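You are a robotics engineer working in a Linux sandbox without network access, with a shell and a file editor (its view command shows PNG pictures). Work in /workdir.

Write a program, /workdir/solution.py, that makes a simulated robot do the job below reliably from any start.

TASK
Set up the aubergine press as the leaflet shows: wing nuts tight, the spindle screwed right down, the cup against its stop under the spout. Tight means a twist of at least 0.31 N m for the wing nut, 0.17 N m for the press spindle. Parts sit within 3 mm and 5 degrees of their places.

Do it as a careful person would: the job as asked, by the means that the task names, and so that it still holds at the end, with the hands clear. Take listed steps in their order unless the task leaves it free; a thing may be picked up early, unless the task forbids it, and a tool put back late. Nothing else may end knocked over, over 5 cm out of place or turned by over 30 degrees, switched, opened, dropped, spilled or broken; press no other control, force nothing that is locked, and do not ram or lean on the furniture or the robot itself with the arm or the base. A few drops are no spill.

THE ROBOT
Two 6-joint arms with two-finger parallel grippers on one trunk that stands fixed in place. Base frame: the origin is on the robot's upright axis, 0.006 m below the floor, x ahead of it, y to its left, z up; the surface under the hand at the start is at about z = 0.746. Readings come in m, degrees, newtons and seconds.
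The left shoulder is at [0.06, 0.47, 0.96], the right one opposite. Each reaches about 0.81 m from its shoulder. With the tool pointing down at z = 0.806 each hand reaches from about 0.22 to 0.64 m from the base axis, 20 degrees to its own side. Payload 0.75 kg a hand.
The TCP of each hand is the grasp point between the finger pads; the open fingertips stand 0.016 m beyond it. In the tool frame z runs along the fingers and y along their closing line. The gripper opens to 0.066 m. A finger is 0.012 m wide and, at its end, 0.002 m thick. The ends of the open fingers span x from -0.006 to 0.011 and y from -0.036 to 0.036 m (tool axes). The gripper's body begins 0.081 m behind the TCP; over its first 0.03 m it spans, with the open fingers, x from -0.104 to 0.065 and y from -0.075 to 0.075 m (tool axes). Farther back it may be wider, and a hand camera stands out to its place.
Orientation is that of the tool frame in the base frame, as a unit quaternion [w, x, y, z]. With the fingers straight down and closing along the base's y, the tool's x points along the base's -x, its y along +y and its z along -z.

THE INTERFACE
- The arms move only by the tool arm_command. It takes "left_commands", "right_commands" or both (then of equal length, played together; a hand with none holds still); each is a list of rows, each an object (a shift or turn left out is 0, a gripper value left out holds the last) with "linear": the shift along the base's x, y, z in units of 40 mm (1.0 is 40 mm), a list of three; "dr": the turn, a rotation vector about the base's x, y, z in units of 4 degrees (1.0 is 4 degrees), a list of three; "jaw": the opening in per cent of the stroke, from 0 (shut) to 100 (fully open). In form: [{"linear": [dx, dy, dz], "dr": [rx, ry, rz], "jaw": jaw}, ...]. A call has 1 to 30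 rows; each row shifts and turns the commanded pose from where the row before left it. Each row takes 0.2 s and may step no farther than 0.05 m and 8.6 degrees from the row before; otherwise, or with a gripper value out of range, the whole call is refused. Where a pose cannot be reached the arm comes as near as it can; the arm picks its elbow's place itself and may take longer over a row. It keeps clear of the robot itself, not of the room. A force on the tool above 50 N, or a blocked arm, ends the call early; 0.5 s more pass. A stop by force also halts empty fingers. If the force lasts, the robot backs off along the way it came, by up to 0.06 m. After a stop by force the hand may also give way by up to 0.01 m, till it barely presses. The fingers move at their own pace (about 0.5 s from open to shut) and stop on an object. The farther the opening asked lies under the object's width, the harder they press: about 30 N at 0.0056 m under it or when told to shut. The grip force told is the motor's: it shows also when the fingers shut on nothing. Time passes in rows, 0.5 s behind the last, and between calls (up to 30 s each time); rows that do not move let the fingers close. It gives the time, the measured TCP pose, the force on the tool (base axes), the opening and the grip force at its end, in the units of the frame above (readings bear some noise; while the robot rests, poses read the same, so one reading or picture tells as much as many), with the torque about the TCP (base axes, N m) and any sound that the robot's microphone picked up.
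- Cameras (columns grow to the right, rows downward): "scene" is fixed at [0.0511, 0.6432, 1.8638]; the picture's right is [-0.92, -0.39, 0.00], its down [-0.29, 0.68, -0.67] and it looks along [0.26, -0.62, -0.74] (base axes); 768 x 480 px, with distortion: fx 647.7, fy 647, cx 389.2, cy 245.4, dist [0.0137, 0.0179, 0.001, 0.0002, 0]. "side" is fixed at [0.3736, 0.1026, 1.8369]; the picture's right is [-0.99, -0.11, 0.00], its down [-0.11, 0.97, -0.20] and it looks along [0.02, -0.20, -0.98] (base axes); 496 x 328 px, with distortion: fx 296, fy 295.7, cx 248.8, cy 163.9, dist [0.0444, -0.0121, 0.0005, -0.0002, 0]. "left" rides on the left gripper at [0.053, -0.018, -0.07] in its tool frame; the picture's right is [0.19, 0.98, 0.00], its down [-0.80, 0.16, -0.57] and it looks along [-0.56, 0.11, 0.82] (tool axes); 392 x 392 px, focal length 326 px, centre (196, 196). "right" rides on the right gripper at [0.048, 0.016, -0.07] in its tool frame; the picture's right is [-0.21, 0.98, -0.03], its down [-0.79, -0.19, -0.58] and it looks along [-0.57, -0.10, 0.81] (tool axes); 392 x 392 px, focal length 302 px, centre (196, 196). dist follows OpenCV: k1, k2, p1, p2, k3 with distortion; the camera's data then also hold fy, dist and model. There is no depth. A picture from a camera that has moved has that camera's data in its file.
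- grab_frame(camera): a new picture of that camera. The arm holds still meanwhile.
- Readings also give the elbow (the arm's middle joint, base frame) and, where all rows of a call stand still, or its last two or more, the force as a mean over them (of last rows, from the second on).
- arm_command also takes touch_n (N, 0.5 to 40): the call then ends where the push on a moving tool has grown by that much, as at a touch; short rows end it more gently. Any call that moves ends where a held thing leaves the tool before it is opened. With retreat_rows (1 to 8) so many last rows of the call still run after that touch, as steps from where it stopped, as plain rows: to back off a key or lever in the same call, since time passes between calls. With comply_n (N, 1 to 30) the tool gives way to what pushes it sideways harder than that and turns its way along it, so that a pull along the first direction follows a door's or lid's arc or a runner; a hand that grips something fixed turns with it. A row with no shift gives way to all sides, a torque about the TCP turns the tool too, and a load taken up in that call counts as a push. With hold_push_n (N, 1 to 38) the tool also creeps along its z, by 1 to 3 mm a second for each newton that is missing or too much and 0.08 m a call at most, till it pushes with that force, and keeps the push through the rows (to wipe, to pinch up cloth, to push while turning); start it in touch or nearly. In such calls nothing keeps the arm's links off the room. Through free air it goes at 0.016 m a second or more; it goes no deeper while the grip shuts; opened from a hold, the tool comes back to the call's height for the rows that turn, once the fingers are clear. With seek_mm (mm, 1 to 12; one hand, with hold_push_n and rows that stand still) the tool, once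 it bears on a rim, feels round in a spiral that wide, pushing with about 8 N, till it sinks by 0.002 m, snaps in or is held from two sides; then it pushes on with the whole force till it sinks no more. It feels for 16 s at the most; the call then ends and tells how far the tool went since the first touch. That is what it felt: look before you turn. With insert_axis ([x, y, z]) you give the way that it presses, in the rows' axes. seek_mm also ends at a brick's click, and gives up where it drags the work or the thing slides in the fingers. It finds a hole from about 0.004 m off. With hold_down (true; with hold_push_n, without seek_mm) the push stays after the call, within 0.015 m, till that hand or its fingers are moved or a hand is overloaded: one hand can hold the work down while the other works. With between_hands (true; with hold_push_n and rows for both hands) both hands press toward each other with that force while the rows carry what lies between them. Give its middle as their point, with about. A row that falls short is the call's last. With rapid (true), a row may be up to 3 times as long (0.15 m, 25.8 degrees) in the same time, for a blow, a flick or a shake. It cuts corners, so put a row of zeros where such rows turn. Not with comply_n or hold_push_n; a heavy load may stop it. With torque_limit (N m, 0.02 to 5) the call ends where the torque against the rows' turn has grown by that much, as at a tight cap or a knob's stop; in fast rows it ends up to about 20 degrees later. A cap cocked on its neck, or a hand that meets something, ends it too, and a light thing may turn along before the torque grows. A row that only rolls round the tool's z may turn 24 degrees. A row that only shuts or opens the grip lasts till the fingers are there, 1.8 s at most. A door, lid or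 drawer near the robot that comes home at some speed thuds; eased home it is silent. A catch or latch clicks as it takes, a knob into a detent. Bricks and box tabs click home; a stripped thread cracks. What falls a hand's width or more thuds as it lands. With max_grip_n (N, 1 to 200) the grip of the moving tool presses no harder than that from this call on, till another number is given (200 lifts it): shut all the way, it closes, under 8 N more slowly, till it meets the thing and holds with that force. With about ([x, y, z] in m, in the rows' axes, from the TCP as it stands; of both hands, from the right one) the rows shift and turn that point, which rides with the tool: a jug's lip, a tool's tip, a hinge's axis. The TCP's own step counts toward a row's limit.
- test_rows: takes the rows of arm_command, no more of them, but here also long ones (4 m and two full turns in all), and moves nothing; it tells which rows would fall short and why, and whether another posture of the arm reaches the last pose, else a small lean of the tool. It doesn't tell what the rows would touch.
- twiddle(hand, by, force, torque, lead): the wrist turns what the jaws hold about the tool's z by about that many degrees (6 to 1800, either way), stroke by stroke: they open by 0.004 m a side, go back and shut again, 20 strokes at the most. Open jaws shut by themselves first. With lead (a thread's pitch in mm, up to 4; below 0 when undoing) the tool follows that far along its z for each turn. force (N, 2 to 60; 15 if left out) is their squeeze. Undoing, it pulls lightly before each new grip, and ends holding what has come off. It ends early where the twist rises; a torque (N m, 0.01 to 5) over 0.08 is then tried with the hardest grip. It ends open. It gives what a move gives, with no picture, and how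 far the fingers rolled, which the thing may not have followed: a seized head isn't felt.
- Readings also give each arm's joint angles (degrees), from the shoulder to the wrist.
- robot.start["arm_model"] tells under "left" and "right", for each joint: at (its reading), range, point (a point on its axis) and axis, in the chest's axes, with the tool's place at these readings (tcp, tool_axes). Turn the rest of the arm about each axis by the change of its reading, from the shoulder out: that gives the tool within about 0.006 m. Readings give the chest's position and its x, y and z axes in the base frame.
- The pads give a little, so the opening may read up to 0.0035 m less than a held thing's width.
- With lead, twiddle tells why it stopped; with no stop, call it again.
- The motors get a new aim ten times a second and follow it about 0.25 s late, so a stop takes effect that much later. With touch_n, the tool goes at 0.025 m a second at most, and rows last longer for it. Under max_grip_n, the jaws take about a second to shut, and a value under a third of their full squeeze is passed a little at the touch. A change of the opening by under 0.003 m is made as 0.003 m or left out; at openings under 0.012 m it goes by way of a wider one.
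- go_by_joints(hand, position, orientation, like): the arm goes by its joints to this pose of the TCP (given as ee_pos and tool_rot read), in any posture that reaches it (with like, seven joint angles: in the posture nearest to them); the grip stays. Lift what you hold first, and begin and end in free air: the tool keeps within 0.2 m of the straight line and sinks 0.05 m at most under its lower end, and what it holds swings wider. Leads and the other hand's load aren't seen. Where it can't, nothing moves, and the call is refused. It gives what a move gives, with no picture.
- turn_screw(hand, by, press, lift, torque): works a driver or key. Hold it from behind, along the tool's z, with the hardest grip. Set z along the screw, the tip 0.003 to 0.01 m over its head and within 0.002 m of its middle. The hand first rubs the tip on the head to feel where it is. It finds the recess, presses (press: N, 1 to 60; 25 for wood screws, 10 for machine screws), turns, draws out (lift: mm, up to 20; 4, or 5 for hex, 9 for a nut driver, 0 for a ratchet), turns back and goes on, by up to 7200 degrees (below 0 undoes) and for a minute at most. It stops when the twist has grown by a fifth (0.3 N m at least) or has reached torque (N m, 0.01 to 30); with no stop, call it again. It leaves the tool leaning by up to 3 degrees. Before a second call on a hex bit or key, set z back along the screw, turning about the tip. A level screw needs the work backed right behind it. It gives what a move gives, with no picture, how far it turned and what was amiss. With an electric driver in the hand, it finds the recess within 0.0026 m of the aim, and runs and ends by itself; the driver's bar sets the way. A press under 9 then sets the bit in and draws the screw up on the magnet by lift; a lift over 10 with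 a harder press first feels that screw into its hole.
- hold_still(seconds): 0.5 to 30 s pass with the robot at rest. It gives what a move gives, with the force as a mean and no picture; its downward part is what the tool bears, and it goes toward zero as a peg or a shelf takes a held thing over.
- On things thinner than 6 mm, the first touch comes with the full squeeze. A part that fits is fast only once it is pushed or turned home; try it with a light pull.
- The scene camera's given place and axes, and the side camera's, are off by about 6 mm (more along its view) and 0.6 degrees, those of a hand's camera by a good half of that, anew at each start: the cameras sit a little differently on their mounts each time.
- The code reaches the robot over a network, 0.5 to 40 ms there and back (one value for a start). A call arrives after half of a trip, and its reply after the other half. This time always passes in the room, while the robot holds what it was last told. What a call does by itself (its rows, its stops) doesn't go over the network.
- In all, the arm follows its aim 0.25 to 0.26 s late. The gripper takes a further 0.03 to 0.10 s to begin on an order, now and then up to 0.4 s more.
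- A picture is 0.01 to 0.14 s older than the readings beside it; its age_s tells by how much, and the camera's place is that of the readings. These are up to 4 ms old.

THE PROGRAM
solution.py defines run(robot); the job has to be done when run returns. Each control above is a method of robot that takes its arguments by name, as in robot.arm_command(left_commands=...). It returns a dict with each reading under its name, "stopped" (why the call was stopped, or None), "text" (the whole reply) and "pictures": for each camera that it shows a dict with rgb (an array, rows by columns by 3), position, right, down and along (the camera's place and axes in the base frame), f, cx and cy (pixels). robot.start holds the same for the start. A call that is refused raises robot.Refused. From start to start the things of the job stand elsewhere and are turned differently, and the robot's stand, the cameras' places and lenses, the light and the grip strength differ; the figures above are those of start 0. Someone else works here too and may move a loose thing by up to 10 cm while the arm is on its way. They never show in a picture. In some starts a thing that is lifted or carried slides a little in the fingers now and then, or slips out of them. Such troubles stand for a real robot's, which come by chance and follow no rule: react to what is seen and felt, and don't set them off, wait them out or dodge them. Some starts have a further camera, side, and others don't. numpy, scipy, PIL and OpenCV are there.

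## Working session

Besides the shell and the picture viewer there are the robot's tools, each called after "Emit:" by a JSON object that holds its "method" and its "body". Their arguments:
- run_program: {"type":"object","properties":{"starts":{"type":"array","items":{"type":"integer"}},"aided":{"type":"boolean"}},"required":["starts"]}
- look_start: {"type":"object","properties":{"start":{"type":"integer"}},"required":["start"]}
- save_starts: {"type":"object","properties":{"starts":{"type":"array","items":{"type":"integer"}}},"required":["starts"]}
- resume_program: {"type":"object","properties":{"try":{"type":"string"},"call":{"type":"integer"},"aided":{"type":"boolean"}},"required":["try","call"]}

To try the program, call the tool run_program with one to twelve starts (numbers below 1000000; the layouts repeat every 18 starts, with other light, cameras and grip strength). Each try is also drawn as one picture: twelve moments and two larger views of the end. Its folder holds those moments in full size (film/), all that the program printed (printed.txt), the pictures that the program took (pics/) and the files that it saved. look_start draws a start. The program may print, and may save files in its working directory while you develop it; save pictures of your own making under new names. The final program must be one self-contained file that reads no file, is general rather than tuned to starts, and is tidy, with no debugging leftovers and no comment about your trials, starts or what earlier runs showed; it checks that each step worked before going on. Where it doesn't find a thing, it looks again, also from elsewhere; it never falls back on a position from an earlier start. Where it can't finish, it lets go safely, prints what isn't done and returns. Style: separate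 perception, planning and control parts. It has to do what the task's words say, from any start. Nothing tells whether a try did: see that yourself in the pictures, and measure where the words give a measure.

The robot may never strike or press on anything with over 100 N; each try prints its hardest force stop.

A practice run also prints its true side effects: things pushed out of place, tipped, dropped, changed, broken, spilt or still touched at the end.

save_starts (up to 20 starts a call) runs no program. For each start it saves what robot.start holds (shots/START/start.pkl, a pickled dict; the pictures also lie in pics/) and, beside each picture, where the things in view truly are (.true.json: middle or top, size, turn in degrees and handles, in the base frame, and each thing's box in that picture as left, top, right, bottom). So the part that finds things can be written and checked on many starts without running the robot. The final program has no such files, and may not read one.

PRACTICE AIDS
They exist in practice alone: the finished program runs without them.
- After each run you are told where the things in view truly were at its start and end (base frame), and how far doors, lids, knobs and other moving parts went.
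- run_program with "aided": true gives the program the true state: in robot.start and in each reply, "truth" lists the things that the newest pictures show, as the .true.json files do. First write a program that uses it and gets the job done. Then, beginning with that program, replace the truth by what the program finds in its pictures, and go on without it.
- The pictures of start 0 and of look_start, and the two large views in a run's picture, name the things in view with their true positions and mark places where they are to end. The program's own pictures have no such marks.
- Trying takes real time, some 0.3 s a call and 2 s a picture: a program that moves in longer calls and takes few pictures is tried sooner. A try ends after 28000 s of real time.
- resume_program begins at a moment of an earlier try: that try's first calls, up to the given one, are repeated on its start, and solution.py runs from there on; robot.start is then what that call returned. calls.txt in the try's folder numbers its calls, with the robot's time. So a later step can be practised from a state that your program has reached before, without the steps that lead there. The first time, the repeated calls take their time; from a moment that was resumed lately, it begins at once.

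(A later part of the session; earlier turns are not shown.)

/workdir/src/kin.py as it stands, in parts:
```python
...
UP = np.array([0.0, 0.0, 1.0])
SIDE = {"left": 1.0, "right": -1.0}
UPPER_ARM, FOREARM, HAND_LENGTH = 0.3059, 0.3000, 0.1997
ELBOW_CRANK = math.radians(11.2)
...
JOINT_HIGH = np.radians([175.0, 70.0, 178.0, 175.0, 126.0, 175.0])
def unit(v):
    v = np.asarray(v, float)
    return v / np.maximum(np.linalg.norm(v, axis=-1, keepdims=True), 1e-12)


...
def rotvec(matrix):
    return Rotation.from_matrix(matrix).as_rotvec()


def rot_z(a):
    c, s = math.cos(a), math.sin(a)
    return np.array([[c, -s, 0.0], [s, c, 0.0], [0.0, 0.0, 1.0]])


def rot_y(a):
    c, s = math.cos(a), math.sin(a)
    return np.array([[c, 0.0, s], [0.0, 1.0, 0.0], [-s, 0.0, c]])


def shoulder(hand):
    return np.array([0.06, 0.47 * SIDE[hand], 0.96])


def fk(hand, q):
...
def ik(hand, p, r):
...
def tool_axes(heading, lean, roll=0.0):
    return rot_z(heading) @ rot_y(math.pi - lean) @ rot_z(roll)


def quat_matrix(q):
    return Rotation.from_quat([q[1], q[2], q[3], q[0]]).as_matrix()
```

```bash
cd /workdir; ls runs/003_start0 runs/003_start0/pics; cut -c1-175 runs/003_start0/printed.txt | sed 's/\[0.766, 0.643, 0\]/rad/; s/\[-0.643, 0.766, 0\]/tan/' | head -125 | sed 's/ cmd \[[^]]*\]//; s/ None//; s/ right t//'; head -5 runs/003_start0/calls.txt
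```

```text
runs/003_start0:
calls.txt
film
film.png
log.pkl
pics
printed.txt
solution.py

runs/003_start0/pics:
000_left.json
000_left.png
000_right.json
000_right.png
000_scene.json
000_scene.png
000_side.json
000_side.png
005_left.json
005_left.png
008_right.json
008_right.png
013_right.json
013_right.png
098_left.json
098_left.png
099_scene.json
099_scene.png
101_left.json
101_left.png
104_left.json
104_left.png
106_right.json
106_right.png
108_right.json
108_right.png
110_right.json
110_right.png
111_left.json
111_left.png
115_left.json
115_left.png
117_left.json
117_left.png
120_left.json
120_left.png
123_left.json
123_left.png
 0.8 err [-0.1 -0.1  0. ] dq [-0.  -0.   0.1 -0.  -0.   0. ] F [4.4, 0.7, 4.4] [-0.06, 0.29, 0.06]
clock: 0.8
left_ee_pos: [0.2902, -0.0021, 1.0477]
left_tool_rot: [-0.004, 0.001, 1.0, 0.007]
left_force: [1.9, -6.5, 3.4]
left_mean force: [2.04, -5.16, 3.43]
left_ft_torque: [0.23, 0.04, 0.04]
left_opening: 0.066
left_gripper_force: 0.0
left_joint angles: [64.0, 43.4, 0.0, 25.0, 0.1, 112.5, 63.9]
left_elbow: [0.1691, 0.246, 1.1372]
right_ee_pos: [0.2965, -0.2949, 1.1326]
right_tool_rot: [-0.003, -0.001, 1.0, -0.002]
right_force: [4.4, 0.7, 4.4]
right_mean force: [3.39, 1.23, 3.86]
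right_ft_torque: [-0.06, 0.29, 0.06]
right_opening: 0.066
right_gripper_force: 0.1
right_joint angles: [36.5, -10.6, 0.0, 87.9, 0.0, 103.2, 36.4]
right_elbow: [0.0621, -0.4679, 1.2661]
right joints allow a turn about the tool's z of: [130.0, -210.0]
chest position: [0.0001, -0.0001, 0.96]
chest axes: [[1.0, 0.0, 0.0], [0.0, 1.0, 0.0], [0.0, 0.0, 1.0]] ['stopped', 'text', 'clock', 'left_ee_pos', 'left_tool_rot', 'left_force', 'left_mean force', 'left_ft_torque',
 1.5 err [-0.1 -0.1  0. ] dq [-0.  -0.   0.1 -0.  -0.   0. ] F [3.7, 1.0, 4.6] [-0.08, 0.25, 0.06]
 2.2 err [-0.1 -0.1  0. ] dq [-0.  -0.   0.1 -0.  -0.   0. ] F [4.7, 0.8, 4.6] [-0.05, 0.25, 0.07]
 left t 4.4 err [ 1.7 -0.6 -1.8] dq [-0.7  1.3 -1.4  1.1  1.6 -0.4] F [13.3, -12.1, 5.6] [0.29, 0.16, 0.04]
taken ['stopped', 'text', 'taken', 'truth', 'pictures'] 0.36986827850341797
 6.3 err [-5.6 -2.7 -2. ] dq [-0.1 -0.7  1.3  0.4  0.2 -0.1] F [-12.5, -7.5, -5.0] [-0.19, 0.32, -0.01]
 8.3 err [-2.8 -4.3 -7.6] dq [-0.3 -0.5  1.6  0.7  0.1 -0.6] F [-12.2, -11.0, -2.9] [-0.2, 0.34, 0.0]
 9.1 err [-1.4 -3.  -5.8] dq [-0.3 -0.5  1.6  0.7 -0.7 -0.6] F [-4.2, -2.7, 1.2] [-0.28, 0.31, -0.01]
 9.8 err [-1.4 -3.  -5.8] dq [-0.3 -0.5  1.6  0.7 -0.7 -0.6] F [-4.4, -4.1, 1.7] [-0.26, 0.31, 0.05]
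 10.5 err [-1.4 -3.  -5.8] dq [-0.3 -0.5  1.6  0.7 -0.7 -0.6] F [-4.4, -4.4, 1.0] [-0.27, 0.33, 0.0]
rad1 11.3 err [-1.6 -3.4 -6.6] dq [-0.3 -0.7  2.1  0.7 -1.  -0.6] F [-16.3, -13.4, -6.1] [0.09, -0.21, -0.05]
rad1 12.0 err [-1.  -2.7 -7.3] dq [-0.3 -0.5  2.   0.7 -1.2 -0.6] F [-18.1, -14.2, -6.5] [0.22, -0.36, -0.02]
rad1 12.8 err [-1.2 -2.7 -7.1] dq [-0.3 -0.5  2.   0.7 -1.1 -0.6] F [-16.0, -14.3, -6.0] [0.2, -0.33, -0.04]
rad1 13.5 err [-1.1 -2.4 -6.4] dq [-0.3 -0.5  1.9  0.7 -1.1 -0.6] F [-17.0, -14.6, -4.9] [0.23, -0.33, -0.01]
rad1 14.2 err [-1.7 -2.9 -7. ] dq [-0.3 -0.7  2.3  0.7 -1.2 -0.6] F [-17.0, -14.2, -6.6] [0.14, -0.34, -0.04]
rad1 15.0 err [-0.7 -2.2 -7.2] dq [-0.3 -0.4  1.8  0.7 -1.  -0.6] F [-17.4, -15.0, -6.6] [0.2, -0.29, -0.03]
rad1 15.7 err [-1.2 -2.4 -6.5] dq [-0.2 -0.5  2.   0.7 -1.2 -0.6] F [-17.2, -15.2, -6.7] [0.25, -0.33, 0.02]
rad1 16.5 err [-1.8 -2.9 -6.1] dq [-0.2 -0.8  2.3  0.7 -1.2 -0.6] F [-18.4, -15.8, -6.8] [0.19, -0.28, 0.02]
rad-1 17.2 err [-0.5 -1.5 -6.6] dq [-0.2 -0.2  1.4  0.7 -0.8 -0.6] F [5.4, 3.5, 6.1] [-0.17, 0.28, 0.01]
rad-1 17.9 err [ -0.2  -1.2 -15.2] dq [-0.3  0.4  1.7  0.7 -0.8 -0.6] F [10.7, 8.8, 5.4] [-0.29, 0.3, -0.02]
rad-1 18.7 err [  0.5  -0.9 -20.7] dq [-0.3  1.   1.5  0.7 -0.7 -0.6] F [14.8, 12.9, 4.1] [-0.28, 0.31, 0.01]
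rad-1 19.4 err [  1.1  -0.  -25.4] dq [-0.3  1.5  1.3  0.7 -0.6 -0.6] F [17.8, 14.9, 4.6] [-0.26, 0.27, -0.02]
rad-1 20.1 err [  2.1   0.6 -29.4] dq [-0.3  2.1  0.9  0.7 -0.4 -0.6] F [20.8, 17.3, 3.3] [-0.3, 0.3, 0.0]
rad-1 20.9 err [  1.8   0.3 -29.3] dq [-0.3  2.   1.1  0.7 -0.6 -0.7] F [18.3, 17.9, 3.8] [-0.3, 0.3, -0.01]
rad-1 21.6 err [  2.    0.3 -29.7] dq [-0.3  2.   1.   0.8 -0.6 -0.7] F [20.2, 17.2, 3.8] [-0.31, 0.3, 0.0]
rad-1 22.4 err [  2.    0.4 -28.5] dq [-0.3  2.   0.8  0.8 -0.4 -0.7] F [20.2, 16.3, 4.4] [-0.27, 0.3, -0.02]
rad-1 23.1 err [  2.    0.5 -28.3] dq [-0.3  2.   0.8  0.8 -0.3 -0.7] F [19.1, 16.6, 3.4] [-0.29, 0.28, -0.01]
rad-1 23.8 err [  2.    0.1 -28.4] dq [-0.3  2.   0.9  0.8 -0.4 -0.7] F [18.7, 14.9, 3.1] [-0.25, 0.33, 0.02]
rad-1 24.6 err [  1.9   0.4 -28.8] dq [-0.3  2.1  0.8  0.8 -0.5 -0.7] F [19.8, 14.7, 3.9] [-0.23, 0.33, 0.0]
rad-1 25.3 err [  2.4   0.9 -28.2] dq [-0.3  2.1  0.7  0.8 -0.5 -0.7] F [18.5, 15.4, 3.7] [-0.24, 0.3, 0.0]
rad1 26.0 err [  0.6  -0.6 -27.8] dq [-0.3  1.5  1.6  0.8 -0.9 -0.7] F [6.3, 6.0, -0.7] [-0.16, 0.12, -0.03]
rad1 26.8 err [ -0.   -1.5 -24.4] dq [-0.3  1.   2.   0.8 -1.1 -0.8] F [-6.1, -3.9, -6.6] [0.19, -0.35, -0.02]
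rad1 27.5 err [ -0.8  -2.  -20.1] dq [-0.3  0.5  2.3  0.8 -1.2 -0.8] F [-7.4, -6.2, -6.8] [0.21, -0.32, -0.01]
rad1 28.2 err [ -1.1  -2.1 -12.6] dq [-0.3  0.   1.9  0.8 -1.1 -0.7] F [-10.8, -9.7, -6.5] [0.22, -0.3, -0.03]
tan1 29.0 err [  0.4  -3.5 -11.7] dq [-0.5  0.   1.8  1.  -1.  -1. ] F [-6.8, -8.0, -3.5] [0.24, -0.15, -0.02]
tan1 29.7 err [  0.1  -2.9 -11.5] dq [-0.4  0.   1.8  0.9 -1.  -1. ] F [-12.4, -12.3, -7.0] [0.28, -0.22, 0.08]
tan1 30.5 err [  0.5  -3.6 -11.3] dq [-0.5 -0.   1.8  1.  -1.  -1.1] F [-9.3, -8.6, -3.5] [0.14, -0.09, 0.0]
tan1 31.2 err [  0.5  -3.6 -11.2] dq [-0.5 -0.   1.8  1.1 -1.  -1.1] F [-8.1, -9.4, -4.0] [0.16, -0.09, 0.03]
tan1 31.9 err [ -0.2  -3.  -11.5] dq [-0.4 -0.   1.8  1.  -1.  -1.1] F [-1.4, -3.5, -0.6] [0.04, 0.02, 0.05]
tan1 32.7 err [ -0.2  -2.8 -11.3] dq [-0.4 -0.1  1.9  1.  -1.  -1. ] F [0.5, -0.5, 0.1] [0.03, 0.11, 0.04]
tan1 33.5 err [ -0.5  -2.7 -11.2] dq [-0.4 -0.1  1.9  0.9 -1.1 -0.9] F [-3.0, -3.1, 0.1] [0.12, 0.03, 0.01]
tan1 34.2 err [ -0.3  -3.1 -11.2] dq [-0.4 -0.1  2.   1.  -1.1 -1. ] F [-10.9, -10.3, -4.8] [0.22, -0.18, 0.06]
tan-1 35.0 err [ -1.7  -1.4 -11.2] dq [-0.2 -0.1  1.9  0.7 -1.1 -0.7] F [-1.4, 0.0, -0.1] [0.0, -0.03, 0.03]
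tan-1 35.7 err [ -2.6  -0.3 -11.3] dq [-0.  -0.1  1.9  0.6 -1.  -0.5] F [-8.9, -6.9, -3.5] [0.18, -0.35, -0.01]
tan-1 36.5 err [ -2.7  -0.4 -10.9] dq [-0.  -0.   1.8  0.7 -0.9 -0.6] F [-8.8, -8.1, -3.7] [0.04, -0.14, -0.02]
tan-1 37.2 err [ -2.6  -0.3 -11.1] dq [ 0.  -0.   1.8  0.7 -0.9 -0.5] F [-9.7, -7.9, -3.7] [0.05, -0.18, -0.08]
tan-1 37.9 err [ -2.   -0.6 -11. ] dq [-0.1 -0.   1.8  0.7 -0.9 -0.6] F [-6.3, -4.2, -2.5] [-0.03, -0.09, -0.04]
tan-1 38.7 err [ -2.   -0.7 -11. ] dq [-0.1  0.   1.8  0.7 -0.9 -0.6] F [-9.8, -7.1, -4.1] [0.03, -0.13, 0.01]
tan-1 39.4 err [ -1.8  -0.6 -11.2] dq [-0.1  0.   1.7  0.7 -0.9 -0.6] F [-10.2, -7.1, -4.2] [0.04, -0.14, -0.05]
tan-1 40.1 err [ -2.1  -0.8 -11.1] dq [-0.1  0.   1.7  0.7 -0.9 -0.6] F [-9.8, -7.1, -3.3] [0.0, -0.12, -0.03]
tan-1 40.9 err [ -2.   -0.7 -10.9] dq [-0.1  0.   1.6  0.7 -0.9 -0.7] F [-13.5, -9.7, -6.9] [0.18, -0.34, -0.04]
tan-1 41.6 err [ -2.5   0.2 -11. ] dq [-0.   0.   1.6  0.7 -0.9 -0.5] F [-13.2, -9.5, -5.3] [0.06, -0.19, -0.01]
tan-1 42.4 err [ -2.4  -0.  -11.2] dq [ 0.   0.   1.6  0.7 -0.8 -0.6] F [-9.9, -6.9, -3.3] [0.0, -0.13, -0.02]
tan-1 43.1 err [ -2.1  -0.1 -11. ] dq [-0.1  0.   1.6  0.8 -0.8 -0.7] F [-10.2, -7.8, -3.4] [0.04, -0.14, -0.04]
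tan1 43.9 err [ -0.7  -1.9 -11. ] dq [-0.3  0.   1.6  1.1 -0.8 -1. ] F [-8.5, -7.3, -3.6] [0.1, -0.11, 0.02]
tan1 44.6 err [ -0.5  -2.3 -11. ] dq [-0.3  0.   1.6  1.  -0.9 -1. ] F [-7.6, -7.6, -2.2] [0.11, -0.01, 0.0]
tan1 45.3 err [ -0.3  -2.8 -10.8] dq [-0.4  0.   1.6  1.  -0.9 -1.1] F [-13.0, -11.0, -6.1] [0.27, -0.22, 0.02]
tan1 46.1 err [  0.3  -3.3 -11.1] dq [-0.5  0.   1.6  1.1 -0.9 -1.2] F [-11.4, -11.0, -6.2] [0.26, -0.2, 0.03]
[0, 0, 1]1 46.8 err [  0.4  -3.  -10.3] dq [-0.5  0.   1.6  1.1 -0.9 -1.2] F [-12.9, -13.1, -6.5] [0.32, -0.24, 0.04]
[0, 0, 1]1 47.5 err [  0.1  -3.  -11.3] dq [-0.4  0.   1.8  1.  -0.9 -1.1] F [-12.9, -11.4, -6.4] [0.28, -0.23, 0.04]
[0, 0, 1]1 48.3 err [ -0.2  -2.4 -11.5] dq [-0.4 -0.   1.8  0.9 -1.  -1. ] F [-12.4, -11.7, -6.2] [0.31, -0.2, 0.0]
[0, 0, 1]1 49.0 err [ -0.4  -2.6 -12. ] dq [-0.4 -0.   1.9  0.9 -1.  -0.9] F [-12.6, -11.0, -7.0] [0.25, -0.29, 0.02]
[0, 0, 1]1 49.8 err [  0.1  -2.6 -10.6] dq [-0.4 -0.   1.9  0.8 -1.  -0.9] F [-9.9, -8.7, -4.2] [0.21, -0.22, 0.01]
[0, 0, 1]1 50.5 err [ 0.1 -2.3 -8.8] dq [-0.4 -0.2  1.6  0.8 -0.9 -0.9] F [-14.3, -13.6, -6.9] [0.21, -0.24, 0.01]
[0, 0, 1]1 51.2 err [-0.2 -2.4 -9.9] dq [-0.4 -0.2  1.8  0.8 -1.  -0.9] F [-13.3, -12.1, -6.5] [0.26, -0.29, 0.0]
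[0, 0, 1]1 52.0 err [-0.1 -2.5 -9.9] dq [-0.4 -0.2  2.   0.8 -1.  -0.9] F [-13.3, -11.5, -7.0] [0.24, -0.28, -0.01]
[0, 0, 1]-1 52.7 err [-0.3 -2.3 -7.9] dq [-0.4 -0.2  1.4  0.8 -0.6 -0.9] F [-5.6, -6.0, -1.3] [0.01, 0.14, 0.02]
[0, 0, 1]-1 53.4 err [ 0.3 -2.  -5.7] dq [-0.4 -0.2  1.1  0.8 -0.5 -0.9] F [6.0, 4.9, 6.7] [-0.25, 0.36, 0.01]
[0, 0, 1]-1 54.2 err [-0.1 -2.2 -8.6] dq [-0.4 -0.   1.5  0.8 -0.6 -0.9] F [6.2, 5.5, 5.8] [-0.3, 0.31, 0.01]
[0, 0, 1]-1 54.9 err [ 0.1 -1.9 -7. ] dq [-0.4 -0.   1.1  0.8 -0.5 -0.9] F [5.1, 4.7, 4.8] [-0.23, 0.35, 0.03]
[0, 0, 1]-1 55.6 err [ 0.1 -2.2 -8.9] dq [-0.4 -0.   1.4  0.8 -0.7 -1. ] F [7.1, 5.5, 5.5] [-0.24, 0.37, 0.03]
[0, 0, 1]-1 56.4 err [-0.3 -2.2 -9. ] dq [-0.4  0.   1.4  0.9 -0.6 -1. ] F [8.2, 5.7, 5.2] [-0.23, 0.32, 0.04]
[0, 0, 1]-1 57.1 err [-0.3 -2.2 -9.2] dq [-0.4  0.   1.4  1.  -0.6 -1. ] F [7.3, 5.3, 5.4] [-0.2, 0.35, 0.05]
[0, 0, 1]-1 57.9 err [ 0.  -2.  -7.2] dq [-0.4  0.   1.   1.  -0.5 -1. ] F [5.8, 5.2, 6.0] [-0.24, 0.4, 0.03]
[0, 0, 1]-1 58.6 err [ 0.1 -1.8 -6. ] dq [-0.4  0.   0.8  1.  -0.4 -1. ] F [6.8, 4.8, 6.4] [-0.25, 0.4, 0.03]
[0, 0, 1]-1 59.4 err [-0.1 -1.9 -8.2] dq [-0.4  0.   1.2  1.  -0.6 -1. ] F [7.1, 4.8, 5.5] [-0.17, 0.36, 0.04]
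[0, 0, 1]-1 60.1 err [ 0.2 -1.6 -5.9] dq [-0.4  0.   0.9  1.  -0.5 -1. ] F [5.1, 4.5, 5.6] [-0.23, 0.34, 0.01]
[0, 0, 1]-1 60.8 err [ 0.6 -1.4 -4.8] dq [-0.4  0.   0.7  1.  -0.4 -1. ] F [4.6, 3.4, 6.1] [-0.24, 0.37, 0.01]
[0, 0, 1]1 61.6 err [ 0.5 -1.5 -7.3] dq [-0.4  0.   1.2  1.  -0.8 -1. ] F [3.5, 1.3, 3.1] [0.09, 0.04, 0.03]
[0, 0, 1]1 62.3 err [ 0.  -2.1 -9.7] dq [-0.4  0.   1.5  1.  -0.9 -1. ] F [-11.8, -11.1, -5.3] [0.26, -0.26, 0.0]
[0, 0, 1]1 63.0 err [ -0.4  -2.5 -11.7] dq [-0.4  0.   1.7  1.  -1.  -1. ] F [-12.3, -11.8, -5.9] [0.25, -0.26, 0.06]
[0, 0, 1]1 63.8 err [-0.1 -2.3 -9.9] dq [-0.4  0.   1.5  0.9 -0.9 -0.9] F [-13.3, -12.8, -6.2] [0.3, -0.26, 0.04]
 left t 66.5 err [ 2.9 -0.8 -0.5] dq [-0.9  1.6 -2.   0.6  3.2 -0.4] F [12.1, -5.9, 4.6] [0.2, 0.22, -0.18]
 68.9 err [ 1.1 -3.8 -5.6] dq [-0.4 -0.4  1.7  0.  -1.  -0.3] F [-12.1, -11.7, -7.5] [0.14, -0.3, 0.04]
 72.5 err [-0.8 -1.7 -2.8] dq [ 0.2  0.2  0.3 -0.8  0.3 -0.1] F [-14.9, -14.5, -7.3] [0.27, -0.11, 0.06]
0.033 0.0 73.5
0.017 0.0 74.6
0.0 23.8 75.6
 78.6 err [ 3.4  2.5 -0.5] dq [ 0.2  1.  -0.7  0.2  0.1  0.4] F [10.5, 3.1, 1.9] [0.06, -0.36, 0.0]
 left t 80.9 err [-2.7  4.7  2.5] dq [-0.7 -0.9  0.9  2.   0.8 -1.3] F [-17.3, 19.7, -7.5] [-0.18, -0.1, -0.05]
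 left t 82.3 err [-4.6  2.7 -0.1] dq [-0.4 -0.1 -0.4  1.8  2.5 -1.3] F [-18.3, 18.6, -2.8] [0.23, 0.15, -0.08]
 left t 84.8 err [ -2.4   1.  -12.6] dq [-0.4  1.2  0.4  1.3 -0.  -1.1] F [15.9, -17.1, -2.1] [-0.25, -0.18, -0.01]
 left t 87.0 err [-6.8  1.   0.3] dq [-0.1 -1.3  2.   1.7  0.3 -1.2] F [-23.6, 14.9, -0.2] [0.24, 0.23, -0.05]
 left t 88.1 err [-3.6 -1.3  8.4] dq [-0.2 -1.4  1.   2.2  0.1 -2. ] F [5.2, -3.9, 5.3] [0.13, 0.31, -0.02]
1 0.8 s arm_command
2 1.5 s arm_command
3 2.2 s arm_command
4 4.4 s arm_command
5 4.4 s grab_frame
```

```bash
cd /workdir; cat > mont.py <<'E'
#!/usr/bin/env python3
import sys,cv2,numpy as np,os
def mont(ims,out,cols=4,sc=1.0,labels=None):
    T=[]
    for i,im in enumerate(ims):
        im=cv2.resize(im,None,fx=sc,fy=sc,interpolation=cv2.INTER_CUBIC if sc>1 else cv2.INTER_AREA) if sc!=1 else im.copy()
        if labels: cv2.putText(im,labels[i],(3,14),0,0.45,(0,0,0),3); cv2.putText(im,labels[i],(3,14),0,0.45,(0,255,255),1)
        T.append(im)
    h=max(t.shape[0] for t in T); w=max(t.shape[1] for t in T); cols=min(cols,len(T)); rows=(len(T)+cols-1)//cols
    M=np.zeros((rows*h,cols*w,3),np.uint8)
    for i,t in enumerate(T): M[i//cols*h:i//cols*h+t.shape[0],i%cols*w:i%cols*w+t.shape[1]]=t
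    cv2.imwrite(out,M)
if __name__=='__main__':
    cols=int(sys.argv[1]); sc=float(sys.argv[2]); fs=sys.argv[3:]
    mont([cv2.imread(f) for f in fs],'/workdir/tmp/a.png',cols,sc,[os.path.basename(f)[:-4] for f in fs])
E
python3 mont.py 4 1 $(ls runs/003_start0/pics/*t.png | grep -v 000_)
```

```text
(no output)
```

View /workdir/tmp/a.png

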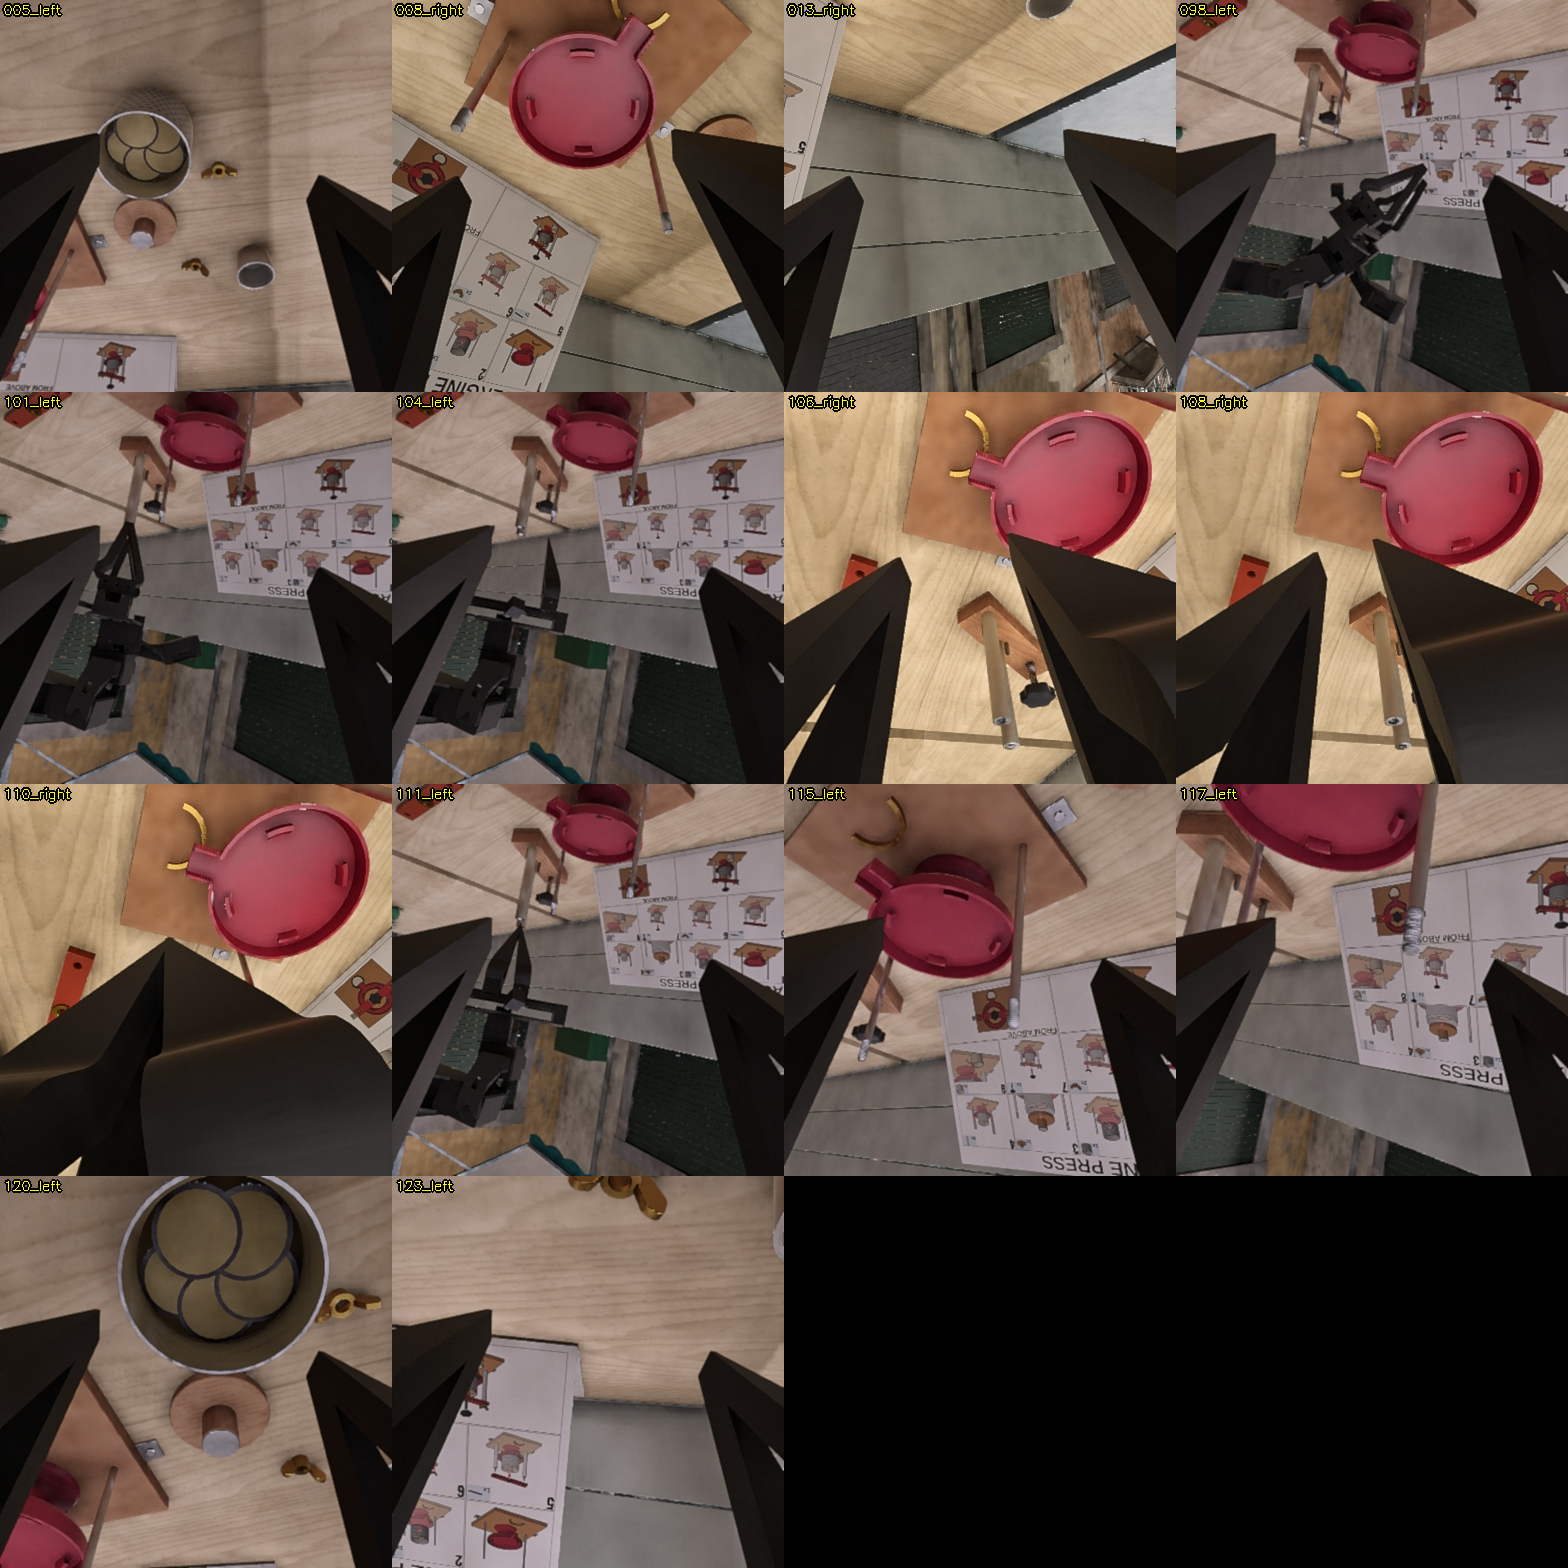

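```bash
cd /workdir; python3 -c "
import cv2,mont
R='runs/003_start0/pics/'
def c(f,x,y,w): 
    im=cv2.imread(R+f+'.png')[max(0,y-w):y+w,max(0,x-w):x+w]; return cv2.rotate(cv2.resize(im,None,fx=250/w,fy=250/w,interpolation=cv2.INTER_CUBIC),cv2.ROTATE_180)
mont.mont([c('117_left',238,140,50),c('120_left',342,130,50),c('120_left',303,293,50),c('123_left',230,30,60),cv2.convertScaleAbs(c('101_left',120,230,110),alpha=2.5),cv2.convertScaleAbs(c('111_left',120,230,110),alpha=2.5)],'tmp/a.png',3)
"; ls runs/003_start0/film; python3 -c "
import cv2;print(cv2.imread('/workdir/runs/003_start0/film.png').shape)"
```

```text
00_0s.png
01_12s.png
02_17s.png
03_28s.png
04_33s.png
05_43s.png
06_48s.png
07_59s.png
08_64s.png
09_72s.png
10_79s.png
11_88s.png
(1000, 1280, 3)
```

View /workdir/tmp/a.png

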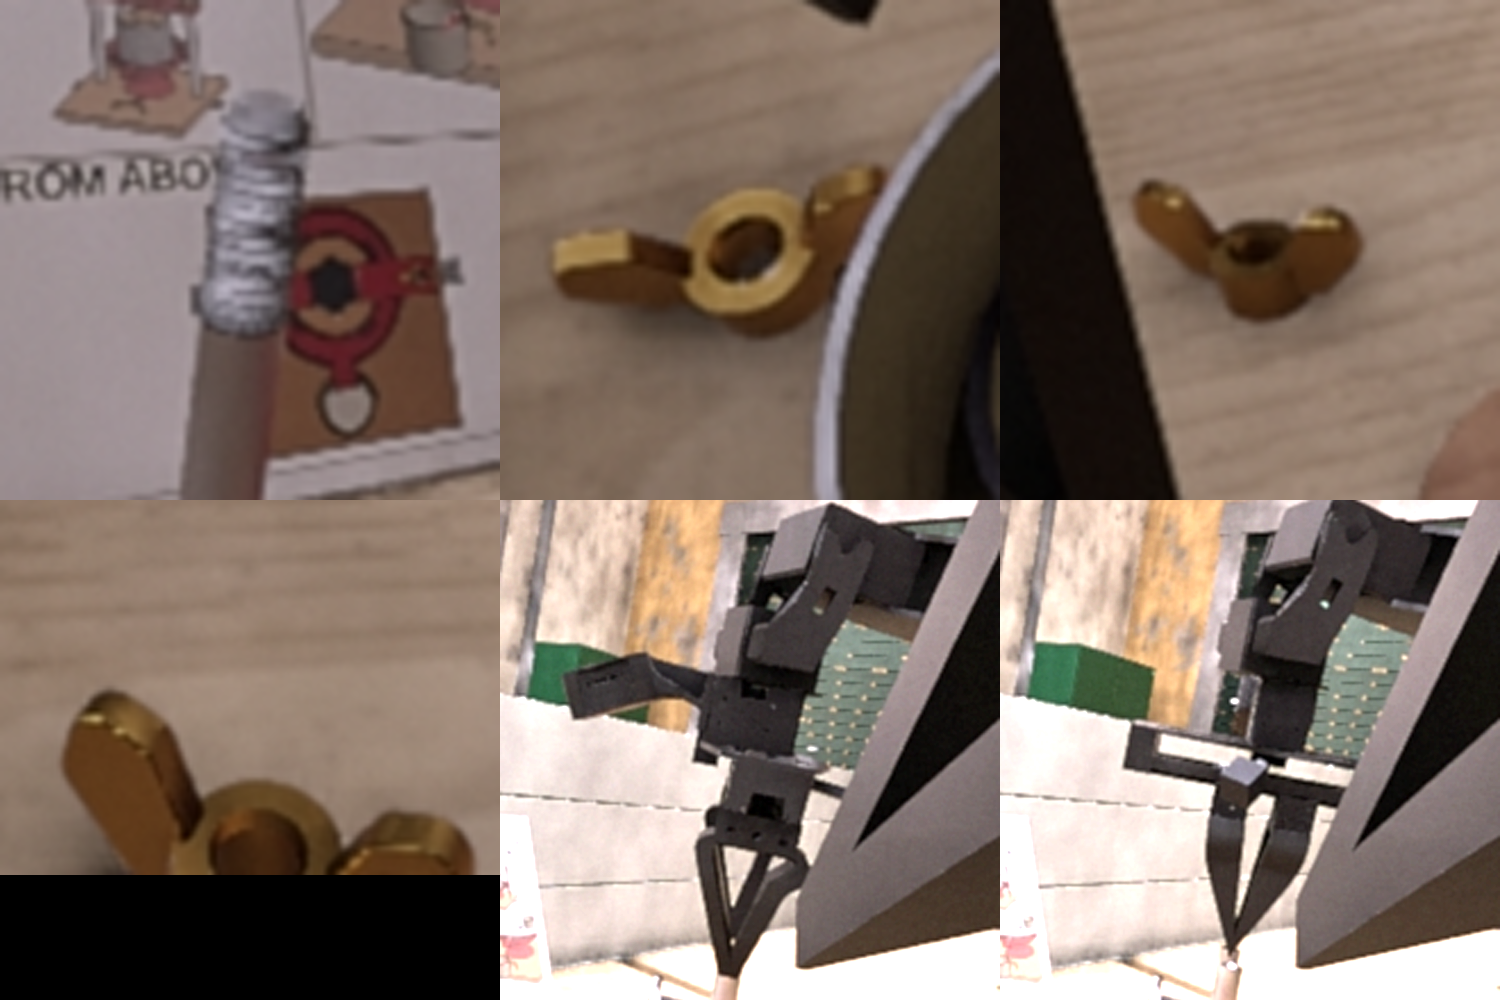

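View /workdir/runs/003_start0/film.png

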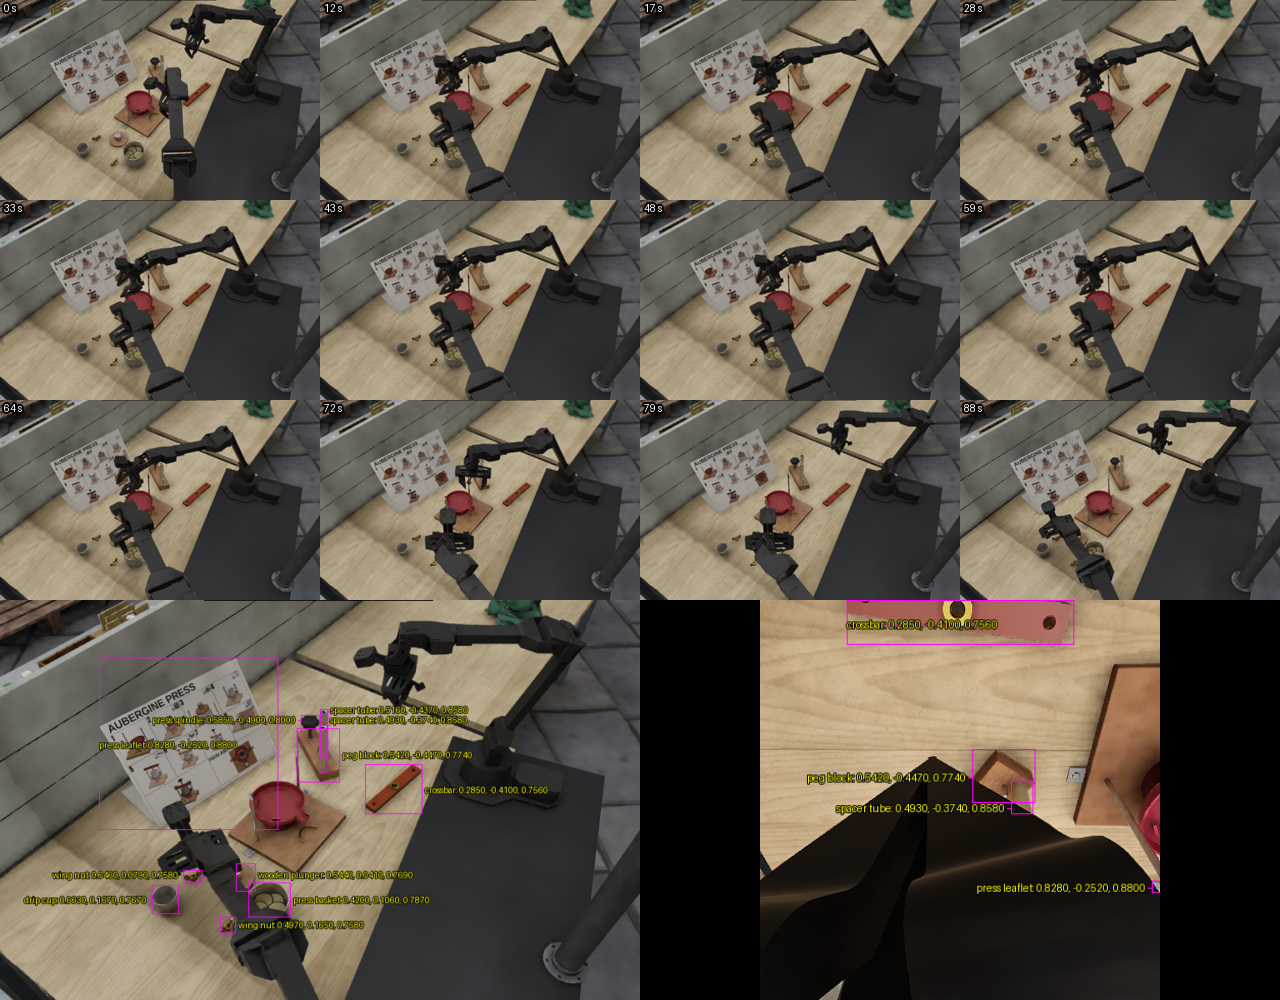

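```bash
cd /workdir; cat > exp/e2.py <<'E'
import pickle,time
np.set_printoptions(precision=4,suppress=True,linewidth=200)
def run(robot):
    log=[]
    D=math.radians
    cmd={h:[np.array(robot.start[h+'_ee_pos']),quat_matrix([0,0,1,0])] for h in SIDE}
    def call(n,**k):
        t=time.time(); r=getattr(robot,n)(**k); log.append((n,k,r,{h:[c.copy() for c in cmd[h]] for h in cmd})); 
        if r['stopped']: print(r['text'])
        return r
    def goq(h,q):
        q0=ik(h,*cmd[h]); n=int(np.abs(q-q0).max()/D(3.0))+1
        while True:
            ps=[fk(h,q0+(q-q0)*(i+1)/n) for i in range(n)]
            pr=[cmd[h]]+ps[:-1]
            rows=[{'linear':((b[0]-a[0])/0.04).tolist(),'dr':(np.degrees(rotvec(b[1]@a[1].T))/4).tolist()} for a,b in zip(pr,ps)]
            if max(np.linalg.norm(r['linear']) for r in rows)<1.1 and max(np.linalg.norm(r['dr']) for r in rows)<2: break
            n+=2
        rows+=[{}]*3; ps+=[ps[-1]]*3
        for i in range(0,len(rows),30):
            cmd[h]=list(ps[min(i+29,len(ps)-1)])
            call('arm_command',**{h+'_commands':[dict({'linear':[0,0,0]},**r) for r in rows[i:i+30]]})
    rng=np.random.default_rng(1)
    def park(h): return ik(h,shoulder(h)+[0.22,0.15*SIDE[h],0.12],tool_axes(D(35)*SIDE[h],0))
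    try:
        print(call('test_rows',right_commands=[{'linear':[20,0,0]}])['text'])
        for h in SIDE: goq(h,park(h))
        call('grab_frame',camera='scene'); call('grab_frame',camera='side')
        for h in SIDE:
            n=0
            while n<36:
                az=-SIDE[h]*D(rng.uniform(0,60)); r=rng.uniform(0.28,0.68); z=rng.uniform(1.03,1.15)
                p=shoulder(h)+[r*math.cos(az),r*math.sin(az),0]; p[2]=z
                if p[0]>0.62: continue
                lean=D(rng.uniform(-20,20) if n<24 else rng.uniform(20,60))
                q=ik(h,p,tool_axes(az+D(rng.uniform(-45,45)),lean,D(rng.uniform(-20,20))))
                if q is None or q[2]<D(30) or (q>JOINT_HIGH-0.08).any() or q[4]<D(15): continue
                q0=ik(h,*cmd[h])
                if min(fk(h,q0+(q-q0)*t)[0][2] for t in np.linspace(0.1,1,10))<1.02 or np.abs(q-q0).max()>D(60 if n else 120): continue
                goq(h,q); call('grab_frame',camera=h); n+=1
            goq(h,park(h))
    finally:
        pickle.dump((robot.start,log),open('log.pkl','wb'))
E
cat src/kin.py exp/e2.py > solution.py
```

```text
(no output)
```

Emit:
{"method": "run_program", "body": {"starts": [0,1,2,7], "aided": true}}

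```text
start 0: the program ran to its end; ended at 310 s after 153 calls; force stops 0; side effects: none; picture: runs/004_start0/film.png
truly, at the start (base frame, m): press basket middle [0.42, 0.106, 0.787], turned -104.0 degrees; wooden plunger middle [0.544, 0.041, 0.769], turned -104.0 degrees; spacer tube middle [0.493, -0.374, 0.858], turned -11.0 degrees; spacer tube middle [0.516, -0.437, 0.858], turned 5.0 degrees; crossbar middle [0.285, -0.41, 0.756], turned -109.0 degrees; drip cup middle [0.663, 0.167, 0.767], turned -133.0 degrees; wing nut middle [0.497, 0.165, 0.758], turned -104.0 degrees; wing nut middle [0.646, 0.079, 0.758], turned -132.0 degrees; press spindle middle [0.585, -0.49, 0.8], turned -133.0 degrees
truly, at the end (base frame, m): press basket middle [0.42, 0.106, 0.787], turned -104.0 degrees; wooden plunger middle [0.544, 0.041, 0.769], turned -104.0 degrees; spacer tube middle [0.493, -0.374, 0.858], turned -11.0 degrees; spacer tube middle [0.516, -0.437, 0.858], turned 5.0 degrees; crossbar middle [0.285, -0.41, 0.756], turned -109.0 degrees; drip cup middle [0.663, 0.167, 0.767], turned -133.0 degrees; wing nut middle [0.497, 0.165, 0.758], turned -104.0 degrees; wing nut middle [0.646, 0.079, 0.758], turned -132.0 degrees; press spindle middle [0.585, -0.49, 0.8], turned -133.0 degrees; peg block middle [0.542, -0.447, 0.774], turned -46.0 degrees
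right hand would fall short: row 1 (row 1: joint 5 at its end (1 is at the shoulder); short by 0.591 m and 0.0 degrees; no clear posture reaches the last pose from here)

start 1: the program ran to its end; ended at 307 s after 153 calls; force stops 0; side effects: none; picture: runs/004_start1/film.png
truly, at the start (base frame, m): press basket middle [0.434, 0.27, 0.787], turned -88.0 degrees; wooden plunger middle [0.599, 0.257, 0.771], turned -132.0 degrees; spacer tube middle [0.595, -0.256, 0.854], turned -71.0 degrees; spacer tube middle [0.608, -0.285, 0.854], turned -45.0 degrees; crossbar middle [0.411, -0.335, 0.758], turned -99.0 degrees; drip cup middle [0.698, 0.388, 0.768], turned -85.0 degrees; wing nut middle [0.534, 0.389, 0.76], turned -93.0 degrees; wing nut middle [0.414, 0.369, 0.76], turned -86.0 degrees; press spindle middle [0.558, -0.359, 0.799], turned -144.0 degrees
truly, at the end (base frame, m): press basket middle [0.434, 0.27, 0.787], turned -88.0 degrees; wooden plunger middle [0.599, 0.257, 0.771], turned -132.0 degrees; spacer tube middle [0.595, -0.256, 0.854], turned -71.0 degrees; spacer tube middle [0.608, -0.285, 0.854], turned -45.0 degrees; crossbar middle [0.411, -0.335, 0.758], turned -99.0 degrees; drip cup middle [0.698, 0.388, 0.768], turned -85.0 degrees; wing nut middle [0.534, 0.389, 0.76], turned -93.0 degrees; wing nut middle [0.414, 0.369, 0.76], turned -86.0 degrees; press spindle middle [0.558, -0.359, 0.799], turned -144.0 degrees
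right hand would fall short: row 1 (row 1: the arm is stretched; short by 0.585 m and 0.0 degrees; no clear posture reaches the last pose from here)

start 2: the program ran to its end; ended at 311 s after 154 calls; force stops 0; side effects: none; picture: runs/004_start2/film.png
truly, at the start (base frame, m): press basket middle [0.447, 0.251, 0.782], turned -106.0 degrees; wooden plunger middle [0.553, 0.268, 0.765], turned -73.0 degrees; spacer tube middle [0.591, -0.214, 0.853], turned 52.0 degrees; spacer tube middle [0.579, -0.283, 0.853], turned -96.0 degrees; crossbar middle [0.357, -0.278, 0.751], turned -111.0 degrees; drip cup middle [0.67, 0.247, 0.762], turned -57.0 degrees; wing nut middle [0.428, 0.354, 0.753], turned -96.0 degrees; wing nut middle [0.528, 0.385, 0.753], turned -51.0 degrees; press spindle middle [0.569, -0.331, 0.795], turned -172.0 degrees
truly, at the end (base frame, m): press basket middle [0.447, 0.251, 0.782], turned -106.0 degrees; wooden plunger middle [0.553, 0.268, 0.765], turned -73.0 degrees; spacer tube middle [0.591, -0.214, 0.853], turned 52.0 degrees; spacer tube middle [0.579, -0.283, 0.853], turned -96.0 degrees; crossbar middle [0.357, -0.278, 0.751], turned -111.0 degrees; drip cup middle [0.67, 0.247, 0.762], turned -57.0 degrees; wing nut middle [0.428, 0.354, 0.753], turned -96.0 degrees; wing nut middle [0.528, 0.385, 0.753], turned -51.0 degrees; press spindle middle [0.569, -0.331, 0.795], turned -172.0 degrees
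right hand would fall short: row 1 (row 1: joint 5 at its end (1 is at the shoulder); short by 0.664 m and 0.0 degrees; no clear posture reaches the last pose from here)

start 7: the program ran to its end; ended at 310 s after 153 calls; force stops 0; side effects: none; picture: runs/004_start7/film.png
truly, at the start (base frame, m): press basket middle [0.477, 0.168, 0.78], turned -95.0 degrees; wooden plunger middle [0.692, 0.196, 0.764], turned -136.0 degrees; spacer tube middle [0.604, -0.284, 0.845], turned -152.0 degrees; spacer tube middle [0.584, -0.33, 0.845], turned -114.0 degrees; crossbar middle [0.404, -0.312, 0.751], turned -105.0 degrees; drip cup middle [0.591, 0.082, 0.762], turned -86.0 degrees; wing nut middle [0.467, 0.257, 0.754], turned -140.0 degrees; wing nut middle [0.616, 0.209, 0.754], turned -113.0 degrees; press spindle middle [0.563, -0.411, 0.792], turned 61.0 degrees; peg block middle [0.584, -0.36, 0.768], turned -112.0 degrees
truly, at the end (base frame, m): press basket middle [0.477, 0.168, 0.78], turned -95.0 degrees; wooden plunger middle [0.692, 0.196, 0.764], turned -136.0 degrees; spacer tube middle [0.604, -0.284, 0.845], turned -152.0 degrees; spacer tube middle [0.584, -0.33, 0.845], turned -114.0 degrees; crossbar middle [0.404, -0.312, 0.751], turned -105.0 degrees; drip cup middle [0.591, 0.082, 0.762], turned -86.0 degrees; wing nut middle [0.467, 0.257, 0.754], turned -140.0 degrees; wing nut middle [0.616, 0.209, 0.754], turned -113.0 degrees; press spindle middle [0.563, -0.411, 0.792], turned 61.0 degrees
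right hand would fall short: row 1 (row 1: joint 5 at its end (1 is at the shoulder); short by 0.638 m and 0.0 degrees; no clear posture reaches the last pose from here)
```

```bash
df -h /workdir; du -sh /workdir/runs/*
```

```text
Filesystem      Size  Used Avail Use% Mounted on
/dev/vda        252G  1.7G   80G   3% /
1.2M	/workdir/runs/002_start14
20M	/workdir/runs/003_start0
58M	/workdir/runs/004_start0
58M	/workdir/runs/004_start1
60M	/workdir/runs/004_start2
58M	/workdir/runs/004_start7
```

```bash
cd /workdir; cat >> src/kin.py <<'E'


def chain(hand, q):
    m = -SIDE[hand]
    r0 = rot_z(m * q[0])
    r1 = r0 @ rot_y(q[1] + ELBOW_CRANK)
    r2 = r0 @ rot_y(q[1] + q[2])
    r4 = r2 @ rot_z(m * q[3]) @ rot_y(q[4])
    r = r4 @ rot_z(m * q[5])
    base = shoulder(hand)
    elbow = base + UPPER_ARM * r1[:, 2]
    wrist = elbow + FOREARM * r2[:, 2]
    axes = np.array([m * UP, r0[:, 1], r0[:, 1], m * r2[:, 2], r4[:, 1], m * r[:, 2]])
    return np.array([base, base, elbow, wrist, wrist, wrist]), axes, wrist + HAND_LENGTH * r[:, 2], r


def jacobian(hand, q):
    points, axes, p, _ = chain(hand, q)
    return np.vstack([np.cross(axes, p - points).T, axes.T])
E
cat > tmp/sysid.py <<'E'
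import sys,pickle,json; sys.path.insert(0,'src')
from kin import *
np.set_printoptions(precision=3,suppress=True,linewidth=200)
def greg(h,q):
    P,A,p,r=chain(h,q)
    u=unit(P[2]-P[1]); f=unit(P[3]-P[2])
    G=[]
    for v,n in ((u,2),(np.cross(A[1],u),2),(f,3),(r[:,2],6),(r[:,0],6)):
        g=np.cross(A,v)[:,2]; g[n:]=0; G.append(g)
    return np.array(G).T
if __name__=='__main__':
  D=[]
  for k,s in enumerate((0,1,2,7)):
    st,log=pickle.load(open(f'runs/004_start{s}/log.pkl','rb'))
    for j,h in enumerate(SIDE):
        D.append((2*k+j,h,st,[np.array(st[h+'_ee_pos']),quat_matrix([0,0,1,0])]))
    for n,kw,r,cmd in log:
        for j,h in enumerate(SIDE):
            if n=='arm_command' and h+'_commands' in kw and h+'_mean force' in r: D.append((2*k+j,h,r,cmd[h]))
  Q=[np.radians(np.delete(r[h+'_joint angles'],2)) for i,h,r,c in D]
  T=np.array([jacobian(h,q).T@np.r_[r.get(h+'_mean force',r[h+'_force']),r[h+'_ft_torque']] for (i,h,r,c),q in zip(D,Q)])
  G=np.array([greg(d[1],q) for d,q in zip(D,Q)]); Q=np.array(Q)
  def E(x): 
    off=x[11:].reshape(-1,3)
    return np.array([ik(h,c[0]+off[i],c[1]) for i,h,r,c in D])-Q
  def res(x):
    return ((E(x)*x[:6]-G@x[6:11]+T)/[.3,.3,.2,.1,.1,.03]).ravel()
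  x0=np.r_[43,265,227,10,37,10,5,0,4,0.7,0,np.zeros(24)]
  s=least_squares(res,x0,x_scale=np.r_[np.ones(11),np.ones(24)*1e-3],loss='soft_l1')
  print(s.x[:11]);print(s.x[11:].reshape(-1,3)*1e3); print((res(s.x).reshape(-1,6)*[.3,.3,.2,.1,.1,.03]).std(0))
  e=E(s.x); g=G@s.x[6:11]; fr=e*s.x[:6]-g
  for k in range(len(D)):
    if 'arm_model' in D[k][2]: print('init',D[k][1],np.degrees(e[k]),g[k],fr[k])
  for k in list(range(4,30))+list(range(100,115)): print(D[k][1][0],np.degrees(Q[k]-Q[k-1]).round().astype(int),'g',g[k].round(2),'fr',fr[k].round(2))
E
python3 tmp/sysid.py
```

```text
Traceback (most recent call last):
  File "/workdir/tmp/sysid.py", line 29, in <module>
    s=least_squares(res,x0,x_scale=np.r_[np.ones(11),np.ones(24)*1e-3],loss='soft_l1')
  File "/workdir/tmp/sysid.py", line 27, in res
    return ((E(x)*x[:6]-G@x[6:11]+T)/[.3,.3,.2,.1,.1,.03]).ravel()
             ~^^^
  File "/workdir/tmp/sysid.py", line 25, in E
    return np.array([ik(h,c[0]+off[i],c[1]) for i,h,r,c in D])-Q
           ~~~~~~~~^^^^^^^^^^^^^^^^^^^^^^^^^^^^^^^^^^^^^^^^^^^
ValueError: setting an array element with a sequence. The requested array has an inhomogeneous shape after 1 dimensions. The detected shape was (312,) + inhomogeneous part.
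```

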